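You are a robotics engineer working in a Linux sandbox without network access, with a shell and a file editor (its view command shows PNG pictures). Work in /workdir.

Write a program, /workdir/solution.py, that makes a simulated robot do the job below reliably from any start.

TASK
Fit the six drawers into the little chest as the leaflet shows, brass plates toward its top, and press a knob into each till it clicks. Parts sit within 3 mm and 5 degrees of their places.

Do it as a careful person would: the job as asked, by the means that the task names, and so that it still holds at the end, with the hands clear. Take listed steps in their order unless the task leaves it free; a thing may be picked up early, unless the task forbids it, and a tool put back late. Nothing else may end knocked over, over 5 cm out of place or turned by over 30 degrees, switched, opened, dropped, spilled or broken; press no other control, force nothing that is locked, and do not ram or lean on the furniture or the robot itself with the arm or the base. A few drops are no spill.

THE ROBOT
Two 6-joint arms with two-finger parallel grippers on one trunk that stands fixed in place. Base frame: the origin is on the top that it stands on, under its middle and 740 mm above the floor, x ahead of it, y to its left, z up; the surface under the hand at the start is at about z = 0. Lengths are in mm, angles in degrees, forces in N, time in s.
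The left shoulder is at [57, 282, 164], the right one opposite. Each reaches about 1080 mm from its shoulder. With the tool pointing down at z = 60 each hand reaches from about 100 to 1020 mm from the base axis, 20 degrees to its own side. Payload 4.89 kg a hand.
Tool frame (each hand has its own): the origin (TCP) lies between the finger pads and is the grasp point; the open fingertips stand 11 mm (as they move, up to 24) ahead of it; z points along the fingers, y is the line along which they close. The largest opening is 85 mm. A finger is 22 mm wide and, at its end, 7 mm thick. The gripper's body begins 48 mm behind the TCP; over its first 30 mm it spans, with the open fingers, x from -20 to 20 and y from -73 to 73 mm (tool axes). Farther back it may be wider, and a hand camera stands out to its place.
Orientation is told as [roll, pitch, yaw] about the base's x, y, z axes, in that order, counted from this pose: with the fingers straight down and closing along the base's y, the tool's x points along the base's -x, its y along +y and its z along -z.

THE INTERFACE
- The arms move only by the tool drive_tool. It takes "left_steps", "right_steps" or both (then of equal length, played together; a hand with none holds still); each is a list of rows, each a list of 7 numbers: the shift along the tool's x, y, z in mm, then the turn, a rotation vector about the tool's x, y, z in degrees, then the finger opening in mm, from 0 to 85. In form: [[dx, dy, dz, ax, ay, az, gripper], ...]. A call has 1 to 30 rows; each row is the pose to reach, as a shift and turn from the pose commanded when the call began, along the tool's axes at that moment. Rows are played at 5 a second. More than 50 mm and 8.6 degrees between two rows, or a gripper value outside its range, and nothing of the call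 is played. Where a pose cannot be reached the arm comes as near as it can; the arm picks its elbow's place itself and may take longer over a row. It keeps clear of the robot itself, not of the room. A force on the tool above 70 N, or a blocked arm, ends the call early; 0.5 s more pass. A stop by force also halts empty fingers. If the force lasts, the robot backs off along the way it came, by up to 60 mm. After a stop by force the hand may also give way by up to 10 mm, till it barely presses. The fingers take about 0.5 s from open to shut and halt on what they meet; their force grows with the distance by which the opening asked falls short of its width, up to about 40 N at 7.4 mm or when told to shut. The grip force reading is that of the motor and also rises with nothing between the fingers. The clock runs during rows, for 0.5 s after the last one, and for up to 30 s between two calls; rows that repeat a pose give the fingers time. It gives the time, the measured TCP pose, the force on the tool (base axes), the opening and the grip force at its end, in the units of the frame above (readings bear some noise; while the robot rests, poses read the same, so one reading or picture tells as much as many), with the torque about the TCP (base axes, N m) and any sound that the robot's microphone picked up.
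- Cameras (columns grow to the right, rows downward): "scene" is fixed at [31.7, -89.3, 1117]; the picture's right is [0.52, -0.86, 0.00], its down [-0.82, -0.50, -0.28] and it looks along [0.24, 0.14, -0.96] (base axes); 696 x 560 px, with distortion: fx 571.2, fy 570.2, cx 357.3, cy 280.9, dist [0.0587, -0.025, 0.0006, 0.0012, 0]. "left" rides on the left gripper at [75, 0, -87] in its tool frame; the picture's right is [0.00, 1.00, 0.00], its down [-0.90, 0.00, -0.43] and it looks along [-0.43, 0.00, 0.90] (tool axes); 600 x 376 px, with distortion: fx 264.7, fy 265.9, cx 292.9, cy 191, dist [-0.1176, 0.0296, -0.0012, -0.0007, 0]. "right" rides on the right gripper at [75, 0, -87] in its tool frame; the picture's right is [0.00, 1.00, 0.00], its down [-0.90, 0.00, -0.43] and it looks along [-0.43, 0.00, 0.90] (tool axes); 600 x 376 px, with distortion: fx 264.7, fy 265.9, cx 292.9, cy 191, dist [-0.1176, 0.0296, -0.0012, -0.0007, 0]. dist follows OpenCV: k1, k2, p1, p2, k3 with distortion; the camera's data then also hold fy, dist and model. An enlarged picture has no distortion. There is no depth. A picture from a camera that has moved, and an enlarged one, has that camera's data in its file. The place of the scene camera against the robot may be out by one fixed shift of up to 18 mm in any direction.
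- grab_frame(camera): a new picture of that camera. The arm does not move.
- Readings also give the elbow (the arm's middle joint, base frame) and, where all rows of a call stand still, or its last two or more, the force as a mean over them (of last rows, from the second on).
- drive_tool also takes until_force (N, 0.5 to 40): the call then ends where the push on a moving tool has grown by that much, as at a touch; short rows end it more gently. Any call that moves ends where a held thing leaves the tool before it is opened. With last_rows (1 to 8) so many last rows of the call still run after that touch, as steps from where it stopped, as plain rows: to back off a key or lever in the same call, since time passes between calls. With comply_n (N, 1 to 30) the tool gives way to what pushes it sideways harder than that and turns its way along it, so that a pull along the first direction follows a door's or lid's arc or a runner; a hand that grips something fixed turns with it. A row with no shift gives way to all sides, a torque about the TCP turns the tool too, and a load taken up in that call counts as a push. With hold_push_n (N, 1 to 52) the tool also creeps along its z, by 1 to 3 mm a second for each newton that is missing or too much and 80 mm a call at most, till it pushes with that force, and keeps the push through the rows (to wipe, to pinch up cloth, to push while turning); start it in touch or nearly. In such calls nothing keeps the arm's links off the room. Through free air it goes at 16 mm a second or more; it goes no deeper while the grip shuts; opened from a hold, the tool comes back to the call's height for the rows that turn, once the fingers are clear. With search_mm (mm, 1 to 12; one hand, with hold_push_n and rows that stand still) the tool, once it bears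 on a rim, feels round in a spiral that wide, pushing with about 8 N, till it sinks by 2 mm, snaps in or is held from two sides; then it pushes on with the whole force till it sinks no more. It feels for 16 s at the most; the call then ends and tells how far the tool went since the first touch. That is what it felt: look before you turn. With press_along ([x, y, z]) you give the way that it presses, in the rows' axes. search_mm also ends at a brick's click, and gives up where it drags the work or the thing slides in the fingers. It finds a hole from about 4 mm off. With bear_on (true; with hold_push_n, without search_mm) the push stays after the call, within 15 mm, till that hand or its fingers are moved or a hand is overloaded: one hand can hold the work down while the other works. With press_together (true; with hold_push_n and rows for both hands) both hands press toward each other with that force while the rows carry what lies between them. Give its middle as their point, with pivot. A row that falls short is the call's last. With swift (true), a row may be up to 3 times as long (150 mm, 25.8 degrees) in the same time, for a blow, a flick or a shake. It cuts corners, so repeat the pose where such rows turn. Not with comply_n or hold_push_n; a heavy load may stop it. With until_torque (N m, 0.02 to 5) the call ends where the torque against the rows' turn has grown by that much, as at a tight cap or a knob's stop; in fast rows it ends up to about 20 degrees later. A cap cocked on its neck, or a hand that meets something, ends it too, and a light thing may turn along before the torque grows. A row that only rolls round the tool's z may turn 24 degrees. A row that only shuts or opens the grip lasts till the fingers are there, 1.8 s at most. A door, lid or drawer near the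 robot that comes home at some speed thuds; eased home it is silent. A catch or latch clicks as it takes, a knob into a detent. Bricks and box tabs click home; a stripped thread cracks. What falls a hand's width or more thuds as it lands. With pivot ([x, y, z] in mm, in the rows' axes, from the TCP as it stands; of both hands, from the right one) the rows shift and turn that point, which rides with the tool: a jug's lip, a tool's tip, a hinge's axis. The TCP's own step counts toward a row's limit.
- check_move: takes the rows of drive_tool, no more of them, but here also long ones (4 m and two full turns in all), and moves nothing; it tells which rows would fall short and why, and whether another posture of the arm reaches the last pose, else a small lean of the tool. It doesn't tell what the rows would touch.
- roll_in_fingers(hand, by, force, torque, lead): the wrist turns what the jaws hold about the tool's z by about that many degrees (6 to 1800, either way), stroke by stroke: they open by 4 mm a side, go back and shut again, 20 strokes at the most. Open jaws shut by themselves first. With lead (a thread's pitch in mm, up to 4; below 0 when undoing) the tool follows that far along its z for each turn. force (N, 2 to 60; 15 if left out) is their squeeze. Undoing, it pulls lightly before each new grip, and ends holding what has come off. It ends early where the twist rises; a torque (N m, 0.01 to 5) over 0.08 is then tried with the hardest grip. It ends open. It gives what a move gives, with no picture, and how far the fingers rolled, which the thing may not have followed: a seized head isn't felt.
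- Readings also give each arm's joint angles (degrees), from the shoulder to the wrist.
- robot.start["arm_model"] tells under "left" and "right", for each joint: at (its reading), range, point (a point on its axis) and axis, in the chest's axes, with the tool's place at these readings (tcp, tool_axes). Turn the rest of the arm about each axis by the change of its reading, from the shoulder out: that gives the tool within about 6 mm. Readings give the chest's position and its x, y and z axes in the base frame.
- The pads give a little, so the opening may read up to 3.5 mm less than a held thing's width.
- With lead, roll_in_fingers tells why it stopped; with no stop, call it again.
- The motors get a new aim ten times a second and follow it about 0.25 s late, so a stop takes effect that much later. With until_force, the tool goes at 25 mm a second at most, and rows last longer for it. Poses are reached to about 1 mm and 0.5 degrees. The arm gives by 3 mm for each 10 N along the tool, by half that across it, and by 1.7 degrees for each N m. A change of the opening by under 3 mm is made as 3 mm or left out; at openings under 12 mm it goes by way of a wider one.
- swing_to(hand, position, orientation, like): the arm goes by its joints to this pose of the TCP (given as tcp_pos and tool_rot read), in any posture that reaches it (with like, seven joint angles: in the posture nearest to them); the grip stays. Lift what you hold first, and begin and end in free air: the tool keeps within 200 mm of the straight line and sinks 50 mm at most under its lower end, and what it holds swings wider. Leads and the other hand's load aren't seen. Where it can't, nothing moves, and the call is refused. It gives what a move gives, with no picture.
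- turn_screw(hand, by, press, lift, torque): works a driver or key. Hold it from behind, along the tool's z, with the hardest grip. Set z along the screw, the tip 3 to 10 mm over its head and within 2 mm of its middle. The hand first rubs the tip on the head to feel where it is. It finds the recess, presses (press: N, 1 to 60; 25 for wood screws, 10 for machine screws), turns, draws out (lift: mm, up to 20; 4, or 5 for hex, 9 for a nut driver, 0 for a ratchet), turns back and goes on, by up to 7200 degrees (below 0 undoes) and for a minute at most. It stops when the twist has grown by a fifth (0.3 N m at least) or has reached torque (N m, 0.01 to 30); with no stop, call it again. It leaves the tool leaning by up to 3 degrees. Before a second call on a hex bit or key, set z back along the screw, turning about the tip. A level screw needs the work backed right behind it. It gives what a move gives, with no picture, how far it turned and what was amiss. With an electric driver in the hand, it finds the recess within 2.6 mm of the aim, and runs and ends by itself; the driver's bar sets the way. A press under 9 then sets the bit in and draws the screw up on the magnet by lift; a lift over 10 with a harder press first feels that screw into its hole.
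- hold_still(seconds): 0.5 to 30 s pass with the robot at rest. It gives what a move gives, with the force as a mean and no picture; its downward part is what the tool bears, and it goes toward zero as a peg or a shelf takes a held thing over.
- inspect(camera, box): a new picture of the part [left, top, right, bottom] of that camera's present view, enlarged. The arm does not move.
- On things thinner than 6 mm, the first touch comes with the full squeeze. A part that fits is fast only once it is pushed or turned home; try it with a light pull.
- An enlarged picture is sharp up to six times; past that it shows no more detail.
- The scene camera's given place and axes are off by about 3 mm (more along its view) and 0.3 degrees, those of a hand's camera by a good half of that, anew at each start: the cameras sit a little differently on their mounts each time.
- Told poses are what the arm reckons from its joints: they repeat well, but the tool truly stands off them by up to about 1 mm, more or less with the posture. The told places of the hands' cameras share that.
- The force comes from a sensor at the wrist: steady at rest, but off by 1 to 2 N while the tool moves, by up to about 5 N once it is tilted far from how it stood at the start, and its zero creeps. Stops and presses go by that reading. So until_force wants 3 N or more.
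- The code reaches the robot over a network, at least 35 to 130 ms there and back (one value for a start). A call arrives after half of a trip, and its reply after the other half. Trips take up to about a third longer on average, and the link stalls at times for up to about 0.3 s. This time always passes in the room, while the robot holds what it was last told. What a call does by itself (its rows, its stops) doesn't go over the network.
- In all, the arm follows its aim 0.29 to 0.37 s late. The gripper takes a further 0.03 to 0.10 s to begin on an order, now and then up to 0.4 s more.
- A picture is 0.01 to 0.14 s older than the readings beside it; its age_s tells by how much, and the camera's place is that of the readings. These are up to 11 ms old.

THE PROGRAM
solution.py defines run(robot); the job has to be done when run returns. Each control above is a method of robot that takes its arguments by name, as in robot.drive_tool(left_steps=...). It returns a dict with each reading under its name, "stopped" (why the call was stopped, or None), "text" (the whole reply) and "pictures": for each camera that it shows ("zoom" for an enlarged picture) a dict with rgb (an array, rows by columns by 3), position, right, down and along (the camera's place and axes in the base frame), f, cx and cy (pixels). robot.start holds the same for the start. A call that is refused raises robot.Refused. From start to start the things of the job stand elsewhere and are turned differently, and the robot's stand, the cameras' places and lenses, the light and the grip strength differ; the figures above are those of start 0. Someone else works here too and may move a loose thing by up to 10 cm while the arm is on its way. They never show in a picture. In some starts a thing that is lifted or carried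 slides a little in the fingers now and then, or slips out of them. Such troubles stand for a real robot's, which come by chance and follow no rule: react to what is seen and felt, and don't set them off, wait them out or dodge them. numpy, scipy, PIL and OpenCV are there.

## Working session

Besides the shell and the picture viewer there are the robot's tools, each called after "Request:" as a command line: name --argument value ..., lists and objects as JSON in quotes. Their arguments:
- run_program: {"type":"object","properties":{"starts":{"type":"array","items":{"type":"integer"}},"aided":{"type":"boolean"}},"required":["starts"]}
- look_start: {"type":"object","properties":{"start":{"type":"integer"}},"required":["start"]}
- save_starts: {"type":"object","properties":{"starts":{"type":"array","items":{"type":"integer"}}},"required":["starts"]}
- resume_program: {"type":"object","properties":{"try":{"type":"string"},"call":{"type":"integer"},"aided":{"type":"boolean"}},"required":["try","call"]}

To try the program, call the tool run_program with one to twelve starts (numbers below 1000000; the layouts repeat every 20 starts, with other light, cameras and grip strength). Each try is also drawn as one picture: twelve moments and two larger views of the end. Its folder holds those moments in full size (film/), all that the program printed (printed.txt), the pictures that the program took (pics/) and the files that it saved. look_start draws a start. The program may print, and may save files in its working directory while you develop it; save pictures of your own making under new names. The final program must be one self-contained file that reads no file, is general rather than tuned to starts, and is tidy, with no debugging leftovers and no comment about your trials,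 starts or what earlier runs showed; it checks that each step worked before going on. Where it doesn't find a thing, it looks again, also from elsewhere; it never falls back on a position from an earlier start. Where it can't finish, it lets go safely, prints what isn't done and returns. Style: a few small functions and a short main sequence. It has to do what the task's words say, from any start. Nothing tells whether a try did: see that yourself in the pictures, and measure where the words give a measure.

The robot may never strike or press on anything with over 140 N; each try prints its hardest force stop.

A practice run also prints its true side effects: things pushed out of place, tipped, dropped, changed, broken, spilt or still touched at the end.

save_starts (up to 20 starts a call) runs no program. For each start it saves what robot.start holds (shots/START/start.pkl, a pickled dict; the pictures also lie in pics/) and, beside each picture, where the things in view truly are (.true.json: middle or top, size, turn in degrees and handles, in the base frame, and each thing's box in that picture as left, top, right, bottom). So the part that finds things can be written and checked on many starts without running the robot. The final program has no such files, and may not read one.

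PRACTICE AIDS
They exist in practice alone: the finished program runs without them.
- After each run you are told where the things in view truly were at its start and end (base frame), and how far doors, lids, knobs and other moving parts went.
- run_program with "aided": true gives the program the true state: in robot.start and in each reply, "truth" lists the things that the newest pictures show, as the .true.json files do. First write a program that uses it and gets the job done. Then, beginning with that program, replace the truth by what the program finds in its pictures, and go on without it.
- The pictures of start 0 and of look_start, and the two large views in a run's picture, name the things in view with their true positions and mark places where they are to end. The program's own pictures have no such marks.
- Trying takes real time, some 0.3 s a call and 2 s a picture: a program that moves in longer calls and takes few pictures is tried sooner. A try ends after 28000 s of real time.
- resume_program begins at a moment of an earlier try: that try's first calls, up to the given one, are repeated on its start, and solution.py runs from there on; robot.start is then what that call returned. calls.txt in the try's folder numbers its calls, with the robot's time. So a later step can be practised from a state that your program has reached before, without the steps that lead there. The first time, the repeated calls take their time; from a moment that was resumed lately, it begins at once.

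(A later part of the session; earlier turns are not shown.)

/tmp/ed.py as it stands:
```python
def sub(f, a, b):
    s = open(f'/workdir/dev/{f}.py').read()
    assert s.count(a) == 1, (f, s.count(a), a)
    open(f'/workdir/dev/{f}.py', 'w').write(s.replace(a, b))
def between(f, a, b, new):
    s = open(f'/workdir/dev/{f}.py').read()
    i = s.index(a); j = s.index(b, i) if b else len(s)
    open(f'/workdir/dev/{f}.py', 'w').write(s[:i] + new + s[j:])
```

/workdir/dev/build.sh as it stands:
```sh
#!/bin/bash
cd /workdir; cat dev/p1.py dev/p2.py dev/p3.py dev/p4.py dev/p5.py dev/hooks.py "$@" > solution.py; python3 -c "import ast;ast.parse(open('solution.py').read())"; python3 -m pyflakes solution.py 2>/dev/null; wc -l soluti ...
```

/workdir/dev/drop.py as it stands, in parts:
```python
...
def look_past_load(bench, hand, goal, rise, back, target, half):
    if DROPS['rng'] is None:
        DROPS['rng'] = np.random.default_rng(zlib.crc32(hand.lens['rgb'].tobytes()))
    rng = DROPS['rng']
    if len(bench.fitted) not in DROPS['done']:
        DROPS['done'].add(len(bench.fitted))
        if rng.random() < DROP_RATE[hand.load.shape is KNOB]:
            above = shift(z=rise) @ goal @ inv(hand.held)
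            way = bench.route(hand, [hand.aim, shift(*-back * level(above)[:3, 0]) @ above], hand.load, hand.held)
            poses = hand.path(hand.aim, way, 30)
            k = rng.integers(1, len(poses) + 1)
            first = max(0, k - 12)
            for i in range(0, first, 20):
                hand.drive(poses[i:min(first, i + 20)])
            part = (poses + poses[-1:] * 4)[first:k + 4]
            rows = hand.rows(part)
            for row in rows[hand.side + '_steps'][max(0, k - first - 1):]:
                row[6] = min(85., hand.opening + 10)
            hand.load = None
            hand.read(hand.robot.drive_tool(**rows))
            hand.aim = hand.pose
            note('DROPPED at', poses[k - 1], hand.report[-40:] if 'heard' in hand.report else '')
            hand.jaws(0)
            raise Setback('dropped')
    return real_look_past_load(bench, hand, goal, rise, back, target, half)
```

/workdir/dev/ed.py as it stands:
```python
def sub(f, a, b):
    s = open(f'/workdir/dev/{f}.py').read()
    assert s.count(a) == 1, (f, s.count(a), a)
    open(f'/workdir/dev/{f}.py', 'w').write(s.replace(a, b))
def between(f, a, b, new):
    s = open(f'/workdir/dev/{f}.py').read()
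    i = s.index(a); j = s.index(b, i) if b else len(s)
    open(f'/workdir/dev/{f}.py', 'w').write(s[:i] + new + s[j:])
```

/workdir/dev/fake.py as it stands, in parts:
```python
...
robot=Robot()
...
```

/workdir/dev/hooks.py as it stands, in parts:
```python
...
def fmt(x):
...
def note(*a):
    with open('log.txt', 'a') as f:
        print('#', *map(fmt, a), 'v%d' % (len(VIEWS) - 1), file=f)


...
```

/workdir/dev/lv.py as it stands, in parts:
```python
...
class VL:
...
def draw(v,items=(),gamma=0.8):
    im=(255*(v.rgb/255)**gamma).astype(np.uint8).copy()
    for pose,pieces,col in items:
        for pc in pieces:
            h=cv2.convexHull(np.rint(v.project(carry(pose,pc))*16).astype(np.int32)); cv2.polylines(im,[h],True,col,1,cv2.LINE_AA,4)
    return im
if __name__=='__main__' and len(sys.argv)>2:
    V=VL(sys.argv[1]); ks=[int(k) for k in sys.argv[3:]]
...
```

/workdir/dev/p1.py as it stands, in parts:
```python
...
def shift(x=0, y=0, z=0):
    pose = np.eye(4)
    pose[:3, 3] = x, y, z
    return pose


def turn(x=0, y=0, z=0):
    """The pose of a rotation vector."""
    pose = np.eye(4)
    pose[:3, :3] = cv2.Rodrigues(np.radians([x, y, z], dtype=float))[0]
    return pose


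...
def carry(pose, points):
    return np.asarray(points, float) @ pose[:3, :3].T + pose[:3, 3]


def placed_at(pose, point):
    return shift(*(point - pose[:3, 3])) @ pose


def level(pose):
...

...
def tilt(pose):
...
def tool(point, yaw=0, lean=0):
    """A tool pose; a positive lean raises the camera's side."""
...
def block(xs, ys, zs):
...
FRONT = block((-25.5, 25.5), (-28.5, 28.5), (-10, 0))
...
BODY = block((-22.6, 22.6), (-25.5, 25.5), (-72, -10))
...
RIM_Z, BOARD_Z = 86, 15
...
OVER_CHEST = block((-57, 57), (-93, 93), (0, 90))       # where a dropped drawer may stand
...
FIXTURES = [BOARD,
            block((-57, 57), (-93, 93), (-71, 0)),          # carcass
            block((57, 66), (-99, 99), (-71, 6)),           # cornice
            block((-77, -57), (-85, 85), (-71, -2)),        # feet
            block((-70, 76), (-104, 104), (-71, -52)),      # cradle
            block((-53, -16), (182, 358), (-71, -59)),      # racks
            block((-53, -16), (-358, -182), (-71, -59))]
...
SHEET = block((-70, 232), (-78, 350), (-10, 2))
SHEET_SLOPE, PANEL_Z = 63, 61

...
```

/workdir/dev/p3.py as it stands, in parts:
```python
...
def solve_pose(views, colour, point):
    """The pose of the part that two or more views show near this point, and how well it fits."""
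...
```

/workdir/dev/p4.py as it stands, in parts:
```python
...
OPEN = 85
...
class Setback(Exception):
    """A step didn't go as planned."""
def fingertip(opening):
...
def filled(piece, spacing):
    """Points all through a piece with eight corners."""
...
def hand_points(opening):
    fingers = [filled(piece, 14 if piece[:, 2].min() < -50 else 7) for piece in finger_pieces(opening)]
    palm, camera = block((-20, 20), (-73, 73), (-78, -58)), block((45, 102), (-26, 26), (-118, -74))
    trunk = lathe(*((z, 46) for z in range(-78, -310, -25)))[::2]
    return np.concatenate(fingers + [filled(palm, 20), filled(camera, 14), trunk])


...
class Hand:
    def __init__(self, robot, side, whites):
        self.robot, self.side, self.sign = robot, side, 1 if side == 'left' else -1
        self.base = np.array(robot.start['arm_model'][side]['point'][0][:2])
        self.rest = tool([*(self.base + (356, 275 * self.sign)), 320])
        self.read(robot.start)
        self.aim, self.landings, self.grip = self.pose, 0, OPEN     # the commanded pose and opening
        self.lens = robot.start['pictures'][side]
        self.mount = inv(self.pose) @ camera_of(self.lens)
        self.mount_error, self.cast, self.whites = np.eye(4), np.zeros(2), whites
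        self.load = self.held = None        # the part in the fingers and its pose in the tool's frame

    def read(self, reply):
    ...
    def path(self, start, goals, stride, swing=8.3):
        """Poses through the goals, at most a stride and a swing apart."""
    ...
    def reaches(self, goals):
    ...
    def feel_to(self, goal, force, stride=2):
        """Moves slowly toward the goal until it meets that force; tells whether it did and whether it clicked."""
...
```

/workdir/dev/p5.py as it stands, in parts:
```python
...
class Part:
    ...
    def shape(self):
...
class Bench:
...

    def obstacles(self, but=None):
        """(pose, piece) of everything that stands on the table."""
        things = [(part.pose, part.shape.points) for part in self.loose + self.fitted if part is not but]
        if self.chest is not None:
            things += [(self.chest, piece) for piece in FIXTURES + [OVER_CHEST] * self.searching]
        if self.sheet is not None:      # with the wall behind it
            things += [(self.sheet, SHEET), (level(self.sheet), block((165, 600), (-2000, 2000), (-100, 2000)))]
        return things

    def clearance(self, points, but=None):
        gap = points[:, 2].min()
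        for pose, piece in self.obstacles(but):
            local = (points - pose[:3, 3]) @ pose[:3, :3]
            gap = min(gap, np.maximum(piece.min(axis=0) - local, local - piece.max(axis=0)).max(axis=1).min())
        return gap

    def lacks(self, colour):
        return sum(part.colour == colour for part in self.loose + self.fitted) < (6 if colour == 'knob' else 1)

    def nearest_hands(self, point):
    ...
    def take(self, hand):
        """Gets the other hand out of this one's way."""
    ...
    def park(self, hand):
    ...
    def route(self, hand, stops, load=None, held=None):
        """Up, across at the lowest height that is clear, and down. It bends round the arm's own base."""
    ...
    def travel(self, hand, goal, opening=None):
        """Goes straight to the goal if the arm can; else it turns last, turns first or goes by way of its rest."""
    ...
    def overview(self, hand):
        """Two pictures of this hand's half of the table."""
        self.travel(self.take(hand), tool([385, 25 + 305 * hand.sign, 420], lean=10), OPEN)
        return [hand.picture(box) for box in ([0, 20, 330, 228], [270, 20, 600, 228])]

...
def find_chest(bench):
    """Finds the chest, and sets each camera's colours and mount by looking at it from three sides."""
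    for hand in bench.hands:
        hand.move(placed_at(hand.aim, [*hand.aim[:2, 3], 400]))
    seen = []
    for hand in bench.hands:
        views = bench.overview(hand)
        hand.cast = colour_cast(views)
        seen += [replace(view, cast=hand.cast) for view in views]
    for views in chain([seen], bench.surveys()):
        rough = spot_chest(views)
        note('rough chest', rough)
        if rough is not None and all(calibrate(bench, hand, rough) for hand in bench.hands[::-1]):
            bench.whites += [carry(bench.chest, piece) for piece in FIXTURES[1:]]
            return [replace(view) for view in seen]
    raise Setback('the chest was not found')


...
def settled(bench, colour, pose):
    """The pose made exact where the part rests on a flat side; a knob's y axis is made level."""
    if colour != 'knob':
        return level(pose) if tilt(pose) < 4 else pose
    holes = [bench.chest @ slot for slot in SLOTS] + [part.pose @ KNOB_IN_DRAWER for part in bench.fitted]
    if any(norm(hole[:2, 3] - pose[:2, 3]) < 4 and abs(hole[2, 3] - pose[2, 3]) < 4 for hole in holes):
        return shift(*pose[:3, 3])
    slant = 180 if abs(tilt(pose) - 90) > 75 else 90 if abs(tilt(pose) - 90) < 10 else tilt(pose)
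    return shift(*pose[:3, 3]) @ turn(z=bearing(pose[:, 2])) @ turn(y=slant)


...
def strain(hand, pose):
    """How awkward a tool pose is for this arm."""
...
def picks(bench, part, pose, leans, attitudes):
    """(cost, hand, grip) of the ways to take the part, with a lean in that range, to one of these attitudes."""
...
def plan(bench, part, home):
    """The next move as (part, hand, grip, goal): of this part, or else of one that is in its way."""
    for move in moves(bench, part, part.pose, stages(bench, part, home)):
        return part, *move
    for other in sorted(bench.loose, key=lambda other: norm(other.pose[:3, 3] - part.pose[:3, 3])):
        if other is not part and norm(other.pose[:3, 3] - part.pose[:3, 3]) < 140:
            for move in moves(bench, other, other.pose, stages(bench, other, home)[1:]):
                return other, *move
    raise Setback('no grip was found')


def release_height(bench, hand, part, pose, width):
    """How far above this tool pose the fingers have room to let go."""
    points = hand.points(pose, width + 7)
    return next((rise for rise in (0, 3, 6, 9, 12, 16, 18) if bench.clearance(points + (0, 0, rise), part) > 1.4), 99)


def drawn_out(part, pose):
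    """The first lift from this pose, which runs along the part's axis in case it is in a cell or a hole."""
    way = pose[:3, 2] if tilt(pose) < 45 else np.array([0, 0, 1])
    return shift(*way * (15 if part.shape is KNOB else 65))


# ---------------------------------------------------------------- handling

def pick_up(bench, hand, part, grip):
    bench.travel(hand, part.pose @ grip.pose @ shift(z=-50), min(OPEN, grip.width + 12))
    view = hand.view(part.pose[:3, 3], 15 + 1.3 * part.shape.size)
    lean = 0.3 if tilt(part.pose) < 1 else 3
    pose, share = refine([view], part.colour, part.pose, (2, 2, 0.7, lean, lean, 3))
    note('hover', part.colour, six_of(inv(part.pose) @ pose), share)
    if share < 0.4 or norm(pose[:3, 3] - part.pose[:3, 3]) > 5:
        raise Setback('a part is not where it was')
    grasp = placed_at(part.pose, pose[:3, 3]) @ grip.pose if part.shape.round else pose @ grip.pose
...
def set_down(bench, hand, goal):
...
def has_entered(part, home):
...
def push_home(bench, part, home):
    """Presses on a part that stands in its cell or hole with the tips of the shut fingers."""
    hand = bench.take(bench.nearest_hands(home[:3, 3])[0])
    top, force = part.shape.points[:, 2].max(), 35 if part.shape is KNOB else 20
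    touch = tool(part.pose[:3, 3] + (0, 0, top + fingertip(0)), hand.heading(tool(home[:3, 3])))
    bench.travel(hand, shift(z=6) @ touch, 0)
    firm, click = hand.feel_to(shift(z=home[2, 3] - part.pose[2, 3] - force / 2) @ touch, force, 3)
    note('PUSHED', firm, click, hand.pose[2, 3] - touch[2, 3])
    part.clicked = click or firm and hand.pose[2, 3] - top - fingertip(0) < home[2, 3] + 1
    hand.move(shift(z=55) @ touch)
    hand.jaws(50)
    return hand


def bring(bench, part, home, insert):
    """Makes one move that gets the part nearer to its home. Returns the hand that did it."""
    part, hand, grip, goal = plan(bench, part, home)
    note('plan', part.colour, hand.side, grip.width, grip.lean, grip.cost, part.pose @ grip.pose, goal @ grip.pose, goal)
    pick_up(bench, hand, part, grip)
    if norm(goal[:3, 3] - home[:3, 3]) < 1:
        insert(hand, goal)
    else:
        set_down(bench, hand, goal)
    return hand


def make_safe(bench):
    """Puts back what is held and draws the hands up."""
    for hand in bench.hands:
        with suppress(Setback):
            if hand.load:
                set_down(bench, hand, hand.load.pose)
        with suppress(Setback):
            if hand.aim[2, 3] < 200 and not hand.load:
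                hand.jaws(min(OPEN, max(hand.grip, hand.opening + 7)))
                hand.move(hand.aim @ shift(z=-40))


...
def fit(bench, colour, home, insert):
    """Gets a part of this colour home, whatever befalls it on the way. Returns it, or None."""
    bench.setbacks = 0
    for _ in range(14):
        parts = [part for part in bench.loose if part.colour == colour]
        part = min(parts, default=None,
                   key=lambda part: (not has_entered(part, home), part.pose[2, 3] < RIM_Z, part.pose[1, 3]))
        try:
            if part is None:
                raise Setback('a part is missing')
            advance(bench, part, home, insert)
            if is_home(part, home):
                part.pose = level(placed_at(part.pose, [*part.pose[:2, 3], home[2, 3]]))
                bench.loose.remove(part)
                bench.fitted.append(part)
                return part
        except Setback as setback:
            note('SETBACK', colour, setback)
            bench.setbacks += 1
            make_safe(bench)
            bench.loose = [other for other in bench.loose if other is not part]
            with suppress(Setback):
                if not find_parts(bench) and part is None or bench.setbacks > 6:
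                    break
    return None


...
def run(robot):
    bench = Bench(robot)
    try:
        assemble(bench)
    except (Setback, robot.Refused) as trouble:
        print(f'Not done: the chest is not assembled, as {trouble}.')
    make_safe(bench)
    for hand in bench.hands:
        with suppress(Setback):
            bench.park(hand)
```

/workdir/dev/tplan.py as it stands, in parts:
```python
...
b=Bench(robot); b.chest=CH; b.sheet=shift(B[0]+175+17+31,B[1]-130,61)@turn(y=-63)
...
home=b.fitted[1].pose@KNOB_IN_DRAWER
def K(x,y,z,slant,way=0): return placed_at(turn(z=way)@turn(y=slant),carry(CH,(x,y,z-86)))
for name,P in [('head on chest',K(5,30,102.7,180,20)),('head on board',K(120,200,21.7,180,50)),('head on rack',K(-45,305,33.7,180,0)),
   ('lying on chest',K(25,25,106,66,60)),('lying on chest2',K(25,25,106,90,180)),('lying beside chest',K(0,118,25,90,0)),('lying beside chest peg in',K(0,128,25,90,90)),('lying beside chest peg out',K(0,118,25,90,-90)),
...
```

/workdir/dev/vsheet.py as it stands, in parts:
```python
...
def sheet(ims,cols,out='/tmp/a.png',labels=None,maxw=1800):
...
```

```bash
cd /workdir; cat > /tmp/t5.py <<'EOF'
exec(open('/workdir/dev/lv.py').read().replace("__name__=='__main__'","False"))
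V=VL('014_start130')
pose,fit=solve_pose(V[42:45],'blue',np.array([273,151,42.])); print(fmt(pose),fit)
CH=shift(299.5,-25,86)
ims=[draw(V[k],[(pose,[FRONT,BODY],(0,255,0)),(CH,FIXTURES[1:],(255,0,255))]) for k in (42,43,44,45,48)]
ims.append(draw(V[191]))
V=VL('014_start132'); CH=shift(300.5,25,86)
ims+=[draw(V[k],[(CH,FIXTURES[1:],(255,0,255))]) for k in (67,68,69)]
sheet(ims,3,maxw=1500)
EOF
python3 /tmp/t5.py; grep -A6 -m1 'hover blue \[0.11' runs/014_start130/log.txt | cut -c1-140; grep '^# calibrate' runs/014_start13[02]/log.txt | cut -c1-110
```

```text
<[273.0 151.4 40.9] tilt 94 to 121 xz 1.00> 0.7094859258582195
# hover blue [0.11 0.19 -2.2 -0.92 -4.5 -0.63] 0.77 v48
  l 308.0 <[274.0 150.2 84.3] yaw -59 tilt 8>v err [0.22 -0.62 0.46] F [0.20 1.2 1.2] o 69.2 
  l 310.6 <[276.0 146.9 58.6] yaw -59 tilt 8>v err [-0.02 0.17 6.4] F [-0.30 1.0 0.20] o 69.2 feel ["stopped in row 9 (left hand): the force
# SETBACK blue the fingers met something on the way in v48
  l 311.8 <[276.0 147.0 58.5] yaw -59 tilt 8>v err [0.00 0.10 -0.10] F [-0.20 1.0 0.20] o 76.4 
  l 312.9 <[273.6 152.7 98.1] yaw -59 tilt 8>v err [0.52 0.64 0.03] F [-0.60 0.80 0.20] o 76.4 
  l 314.7 <[273.3 152.8 205.0] yaw -59 tilt 9>v err [-0.04 0.42 0.00] F [0.00 1.0 0.20] o 76.4 
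runs/014_start130/log.txt:# calibrate right <[299.6 -25.0 85.7 0.00 0.00 0.15]> <[-0.78 0.16 -0.79 -0.17 0.06 
runs/014_start130/log.txt:# calibrate left <[299.4 -24.8 86.0 0.00 0.00 0.50]> <[-1.8 -0.63 -0.57 0.02 0.12 -0
runs/014_start132/log.txt:# calibrate right <[299.5 25.3 86.3 0.00 0.00 -0.04]> <[0.65 -0.61 -4.0 -0.03 0.16 0
runs/014_start132/log.txt:# calibrate left <[300.3 25.2 85.4 0.00 0.00 0.20]> <[0.08 0.75 -0.53 0.18 0.24 -0.1
```

View /tmp/a.png

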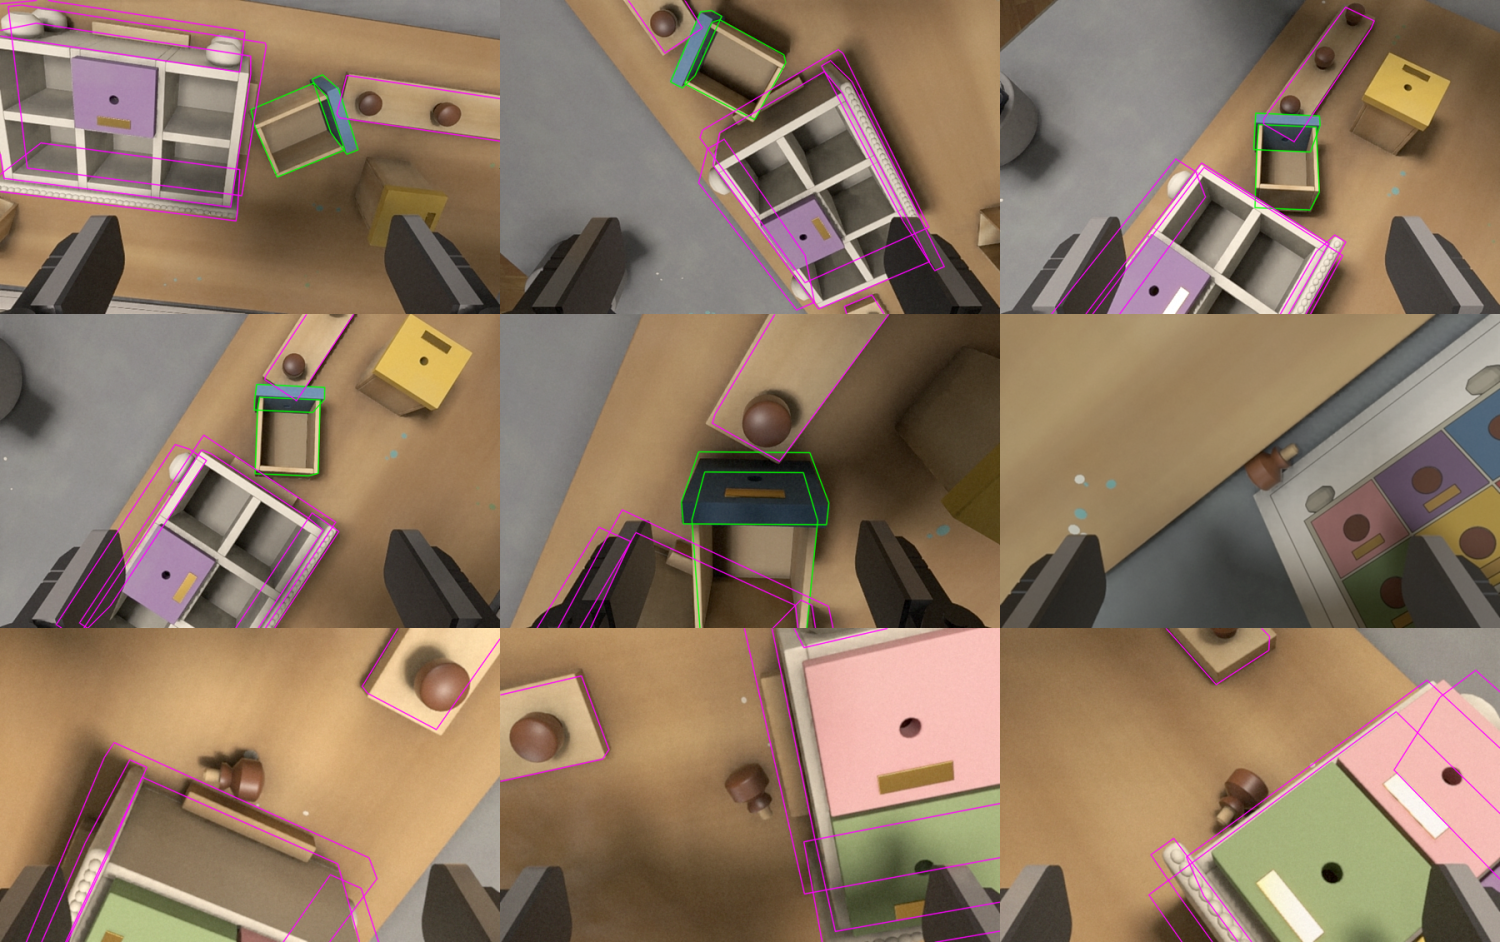

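```bash
cd /workdir; cat > /tmp/e5.py <<'EOF'
exec(open('/workdir/dev/ed.py').read())
sub('p1', "            block((-70, 76), (-104, 104), (-71, -52)),      # cradle\n",
 "            block((-38, 38), (-104, 104), (-71, -52)),      # cradle\n            block((-70, 76), (-58, 58), (-71, -52)),\n")
sub('p4', "filled(piece, 14 if piece[:, 2].min() < -50 else 7)", "filled(piece, 10 if piece[:, 2].min() < -50 else 7)")
between('p5', "    def obstacles(self", "    def lacks(", '''    def obstacles(self, but=None):
        """(pose, piece, margin) of everything that stands on the table."""
        things = [(part.pose, part.shape.points, min(8, 2 * self.setbacks) * (part in self.loose))
                  for part in self.loose + self.fitted if part is not but]
        if self.chest is not None:
            things += [(self.chest, piece, 0) for piece in FIXTURES + [OVER_CHEST] * self.searching]
        if self.sheet is not None:
            things += [(self.sheet, SHEET, 0), (level(self.sheet), WALL, 0)]
        return things

    def clearance(self, points, but=None):
        gap = points[:, 2].min()
        for pose, piece, margin in self.obstacles(but):
            local = (points - pose[:3, 3]) @ pose[:3, :3]
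            gap = min(gap, np.maximum(piece.min(axis=0) - local, local - piece.max(axis=0)).max(axis=1).min() - margin)
        return gap

''')
sub('p1', "SHEET_SLOPE, PANEL_Z", "WALL = block((165, 600), (-2000, 2000), (-100, 2000))      # behind it\nSHEET_SLOPE, PANEL_Z")
sub('p5', "    if any(norm(hole[:2, 3] - pose[:2, 3]) < 4 and abs(hole[2, 3] - pose[2, 3]) < 4 for hole in holes):", "    if tilt(pose) < 25 and any(norm(hole[:3, 3] - pose[:3, 3]) < 5 for hole in holes):")
sub('p5', "firm and hand.pose[2, 3] - top - fingertip(0) < home[2, 3] + 1\n", "firm and abs(hand.pose[2, 3] - top - fingertip(0) - home[2, 3]) < 1.2\n")
sub('p5', """                return other, *move
    raise Setback('no grip was found')
""", """                return other, *move
    return None


def sweeps(bench, part):
    \"\"\"(hand, first pose, last pose) of strokes of the shut fingers that push the part to where it can be gripped.\"\"\"
    points = carry(part.pose, part.shape.points)
    middle = (points.min(axis=0) + points.max(axis=0)) / 2
    for length, yaw in product((40, 80, 160, 240), bench.chance.permutation(range(0, 360, 30))):
        frame = placed_at(bench.chest @ turn(z=yaw), middle)
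        way, behind = frame[:3, 0], carry(inv(frame), points)[:, 0].min() - 19
        track = np.concatenate([points + along * way for along in range(0, length + 1, 10)])
        moved = shift(*length * way) @ part.pose
        if bench.clearance(track, part) < min(0, bench.clearance(points, part)) - 1:
            continue
        if not any(picks(bench, part, moved, (-180, 180), [moved])):
            continue
        for z, y, lean, side in product((-3, 2, 6), (0, 4, -4), (0, 25, -25, 50, -50), (90, -90)):
            first = frame @ tool((behind, y, z), side, lean) @ shift(z=-fingertip(0))
            last = shift(*(length + 10) * way) @ first
            for hand in bench.nearest_hands(middle):
                poses = [first] + hand.path(first, [last], 20)
                if (all(strain(hand, pose) < np.inf and bench.clearance(hand.points(pose, 0), part) > 1 for pose in poses)
                        and bench.take(hand).reaches(bench.route(hand, [hand.aim, first]) + bench.route(hand, [last, hand.rest]))):
                    yield hand, first, last
""")
between('p5', "def bring(", "def make_safe(", '''def push_clear(bench, part):
    for hand, first, last in islice(sweeps(bench, part), 1):
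        note('ROLL', hand.side, first, last)
        bench.travel(hand, shift(z=30) @ first, 0)
        hand.feel_to(first, 5, 4)
        hand.feel_to(shift(z=max(0, hand.pose[2, 3] - first[2, 3])) @ last, 10, 10)
        hand.move(shift(z=40) @ hand.aim)


def bring(bench, part, home, insert):
    """Makes one move that gets the part nearer to its home. Returns the hand that did it."""
    move = plan(bench, part, home)
    if move is None:
        push_clear(bench, part)
        raise Setback('a part could not be gripped where it lay')
    part, hand, grip, goal = move
    note('plan', part.colour, hand.side, grip.width, grip.lean, grip.cost, part.pose @ grip.pose, goal @ grip.pose, goal)
    pick_up(bench, hand, part, grip)
    if norm(goal[:3, 3] - home[:3, 3]) < 1:
        insert(hand, goal)
    else:
        set_down(bench, hand, goal)
    return hand


''')
sub('p5', """    for _ in range(14):
        parts = [part for part in bench.loose if part.colour == colour]
        part = min(parts, default=None,
                   key=lambda part: (not has_entered(part, home), part.pose[2, 3] < RIM_Z, part.pose[1, 3]))
""", """    for _ in range(24):
        parts = sorted((part for part in bench.loose if part.colour == colour),
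                       key=lambda part: (not has_entered(part, home), part.pose[2, 3] < RIM_Z, part.pose[1, 3]))
        part = parts[bench.setbacks // 6 % len(parts)] if parts else None
""")
sub('p5', "or bench.setbacks > 6:", "or bench.setbacks > 11:")
sub('p5', """            bench.park(hand)""" if False else """    for hand in bench.hands:
        with suppress(Setback):
            bench.park(hand)""", """    for hand in bench.hands:
        with suppress(Setback):
            bench.travel(hand, hand.lookout, OPEN)""")
sub('p5', "tool([385, 25 + 305 * hand.sign, 420], lean=10), OPEN)", "hand.lookout, OPEN)")
sub('p4', "        self.read(robot.start)\n", "        self.lookout = tool([385, 25 + 305 * self.sign, 420], lean=10)\n        self.read(robot.start)\n")
sub('drop', "hand.report[-40:] if 'heard' in hand.report else ''", "''")
EOF
python3 /tmp/e5.py; dev/build.sh; python3 - <<'EOF'
s=open('/workdir/dev/tplan.py').read()
i=s.index("for name,P in"); 
s=s[:i]+'''for name,P in [('132',K(11.6,-119.7,25.6,90,-163)),('far side of chest',K(88,30,25,66,100)),('beside rack',K(-4,270,25,66,100)),('beside rack 2',K(-5,270,26,66,-90)),('beside chest 66',K(0,115,26,66,0)),
   ('gutter',K(262,-176,9,90,-86)),('gutter mid',K(262,0,10,90,-86)),('gutter high',K(259,-135,17.5,90,-92)),('gutter 66',K(262,0,11,66,90)),('between rack and chest',K(-30,170,26,66,0)),('feet',K(-88,20,26,66,90)),('corner',K(46,104,26,66,180))]:
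    part=Part('knob',P); b.loose=[part]; t=time.time()
    m=plan(b,part,home)
    if m: _,h,g,goal=m; print(name,'->',h.side,g.lean,g.cost,fmt(P@g.pose),'%.1fs'%(time.time()-t))
    else: print(name,'NO GRIP','%.1fs'%(time.time()-t),[(h.side,fmt(f),fmt(l[:3,3])) for h,f,l in islice(sweeps(b,part),1)],'%.1fs'%(time.time()-t))
'''
open('/workdir/dev/tplan.py','w').write(s)
EOF
python3 dev/tplan.py 1 | cut -c1-190
```

```text
1429 solution.py
132 NO GRIP 4.4s [('right', '<[284.5 -104.6 44.0] yaw -90 tilt 25>v', '[334.5 -104.6 44.0]')] 13.8s
far side of chest NO GRIP 3.2s [('left', '<[387.5 15.6 45.0] yaw -180 tilt 0>', '[387.5 105.6 45.0]')] 23.5s
beside rack NO GRIP 2.4s [('left', '<[280.3 262.6 54.0] yaw -210 tilt 0>', '[305.3 305.9 54.0]')] 2.9s
beside rack 2 NO GRIP 2.3s [('left', '<[266.2 284.8 55.0] yaw -240 tilt 0>', '[309.5 309.8 55.0]')] 4.9s
beside chest 66 NO GRIP 2.4s [('left', '<[326.8 150.0 43.8] yaw 90 tilt 25>v', '[236.8 150.0 43.8]')] 17.1s
gutter NO GRIP 3.6s [] 28.8s
gutter mid NO GRIP 3.1s [] 25.8s
gutter high NO GRIP 4.1s [('right', '<[558.5 -69.2 43.2] yaw -0 tilt 0>', '[558.5 -239.2 43.2]')] 17.9s
gutter 66 NO GRIP 2.7s [] 24.2s
between rack and chest NO GRIP 3.5s [('left', '<[235.6 211.0 55.0] yaw 60 tilt 0>', '[278.9 186.0 55.0]')] 4.4s
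feet NO GRIP 2.7s [('left', '<[201.5 5.4 43.8] yaw -180 tilt 25>v', '[201.5 95.4 43.8]')] 27.4s
corner NO GRIP 2.6s [] 16.3s
```

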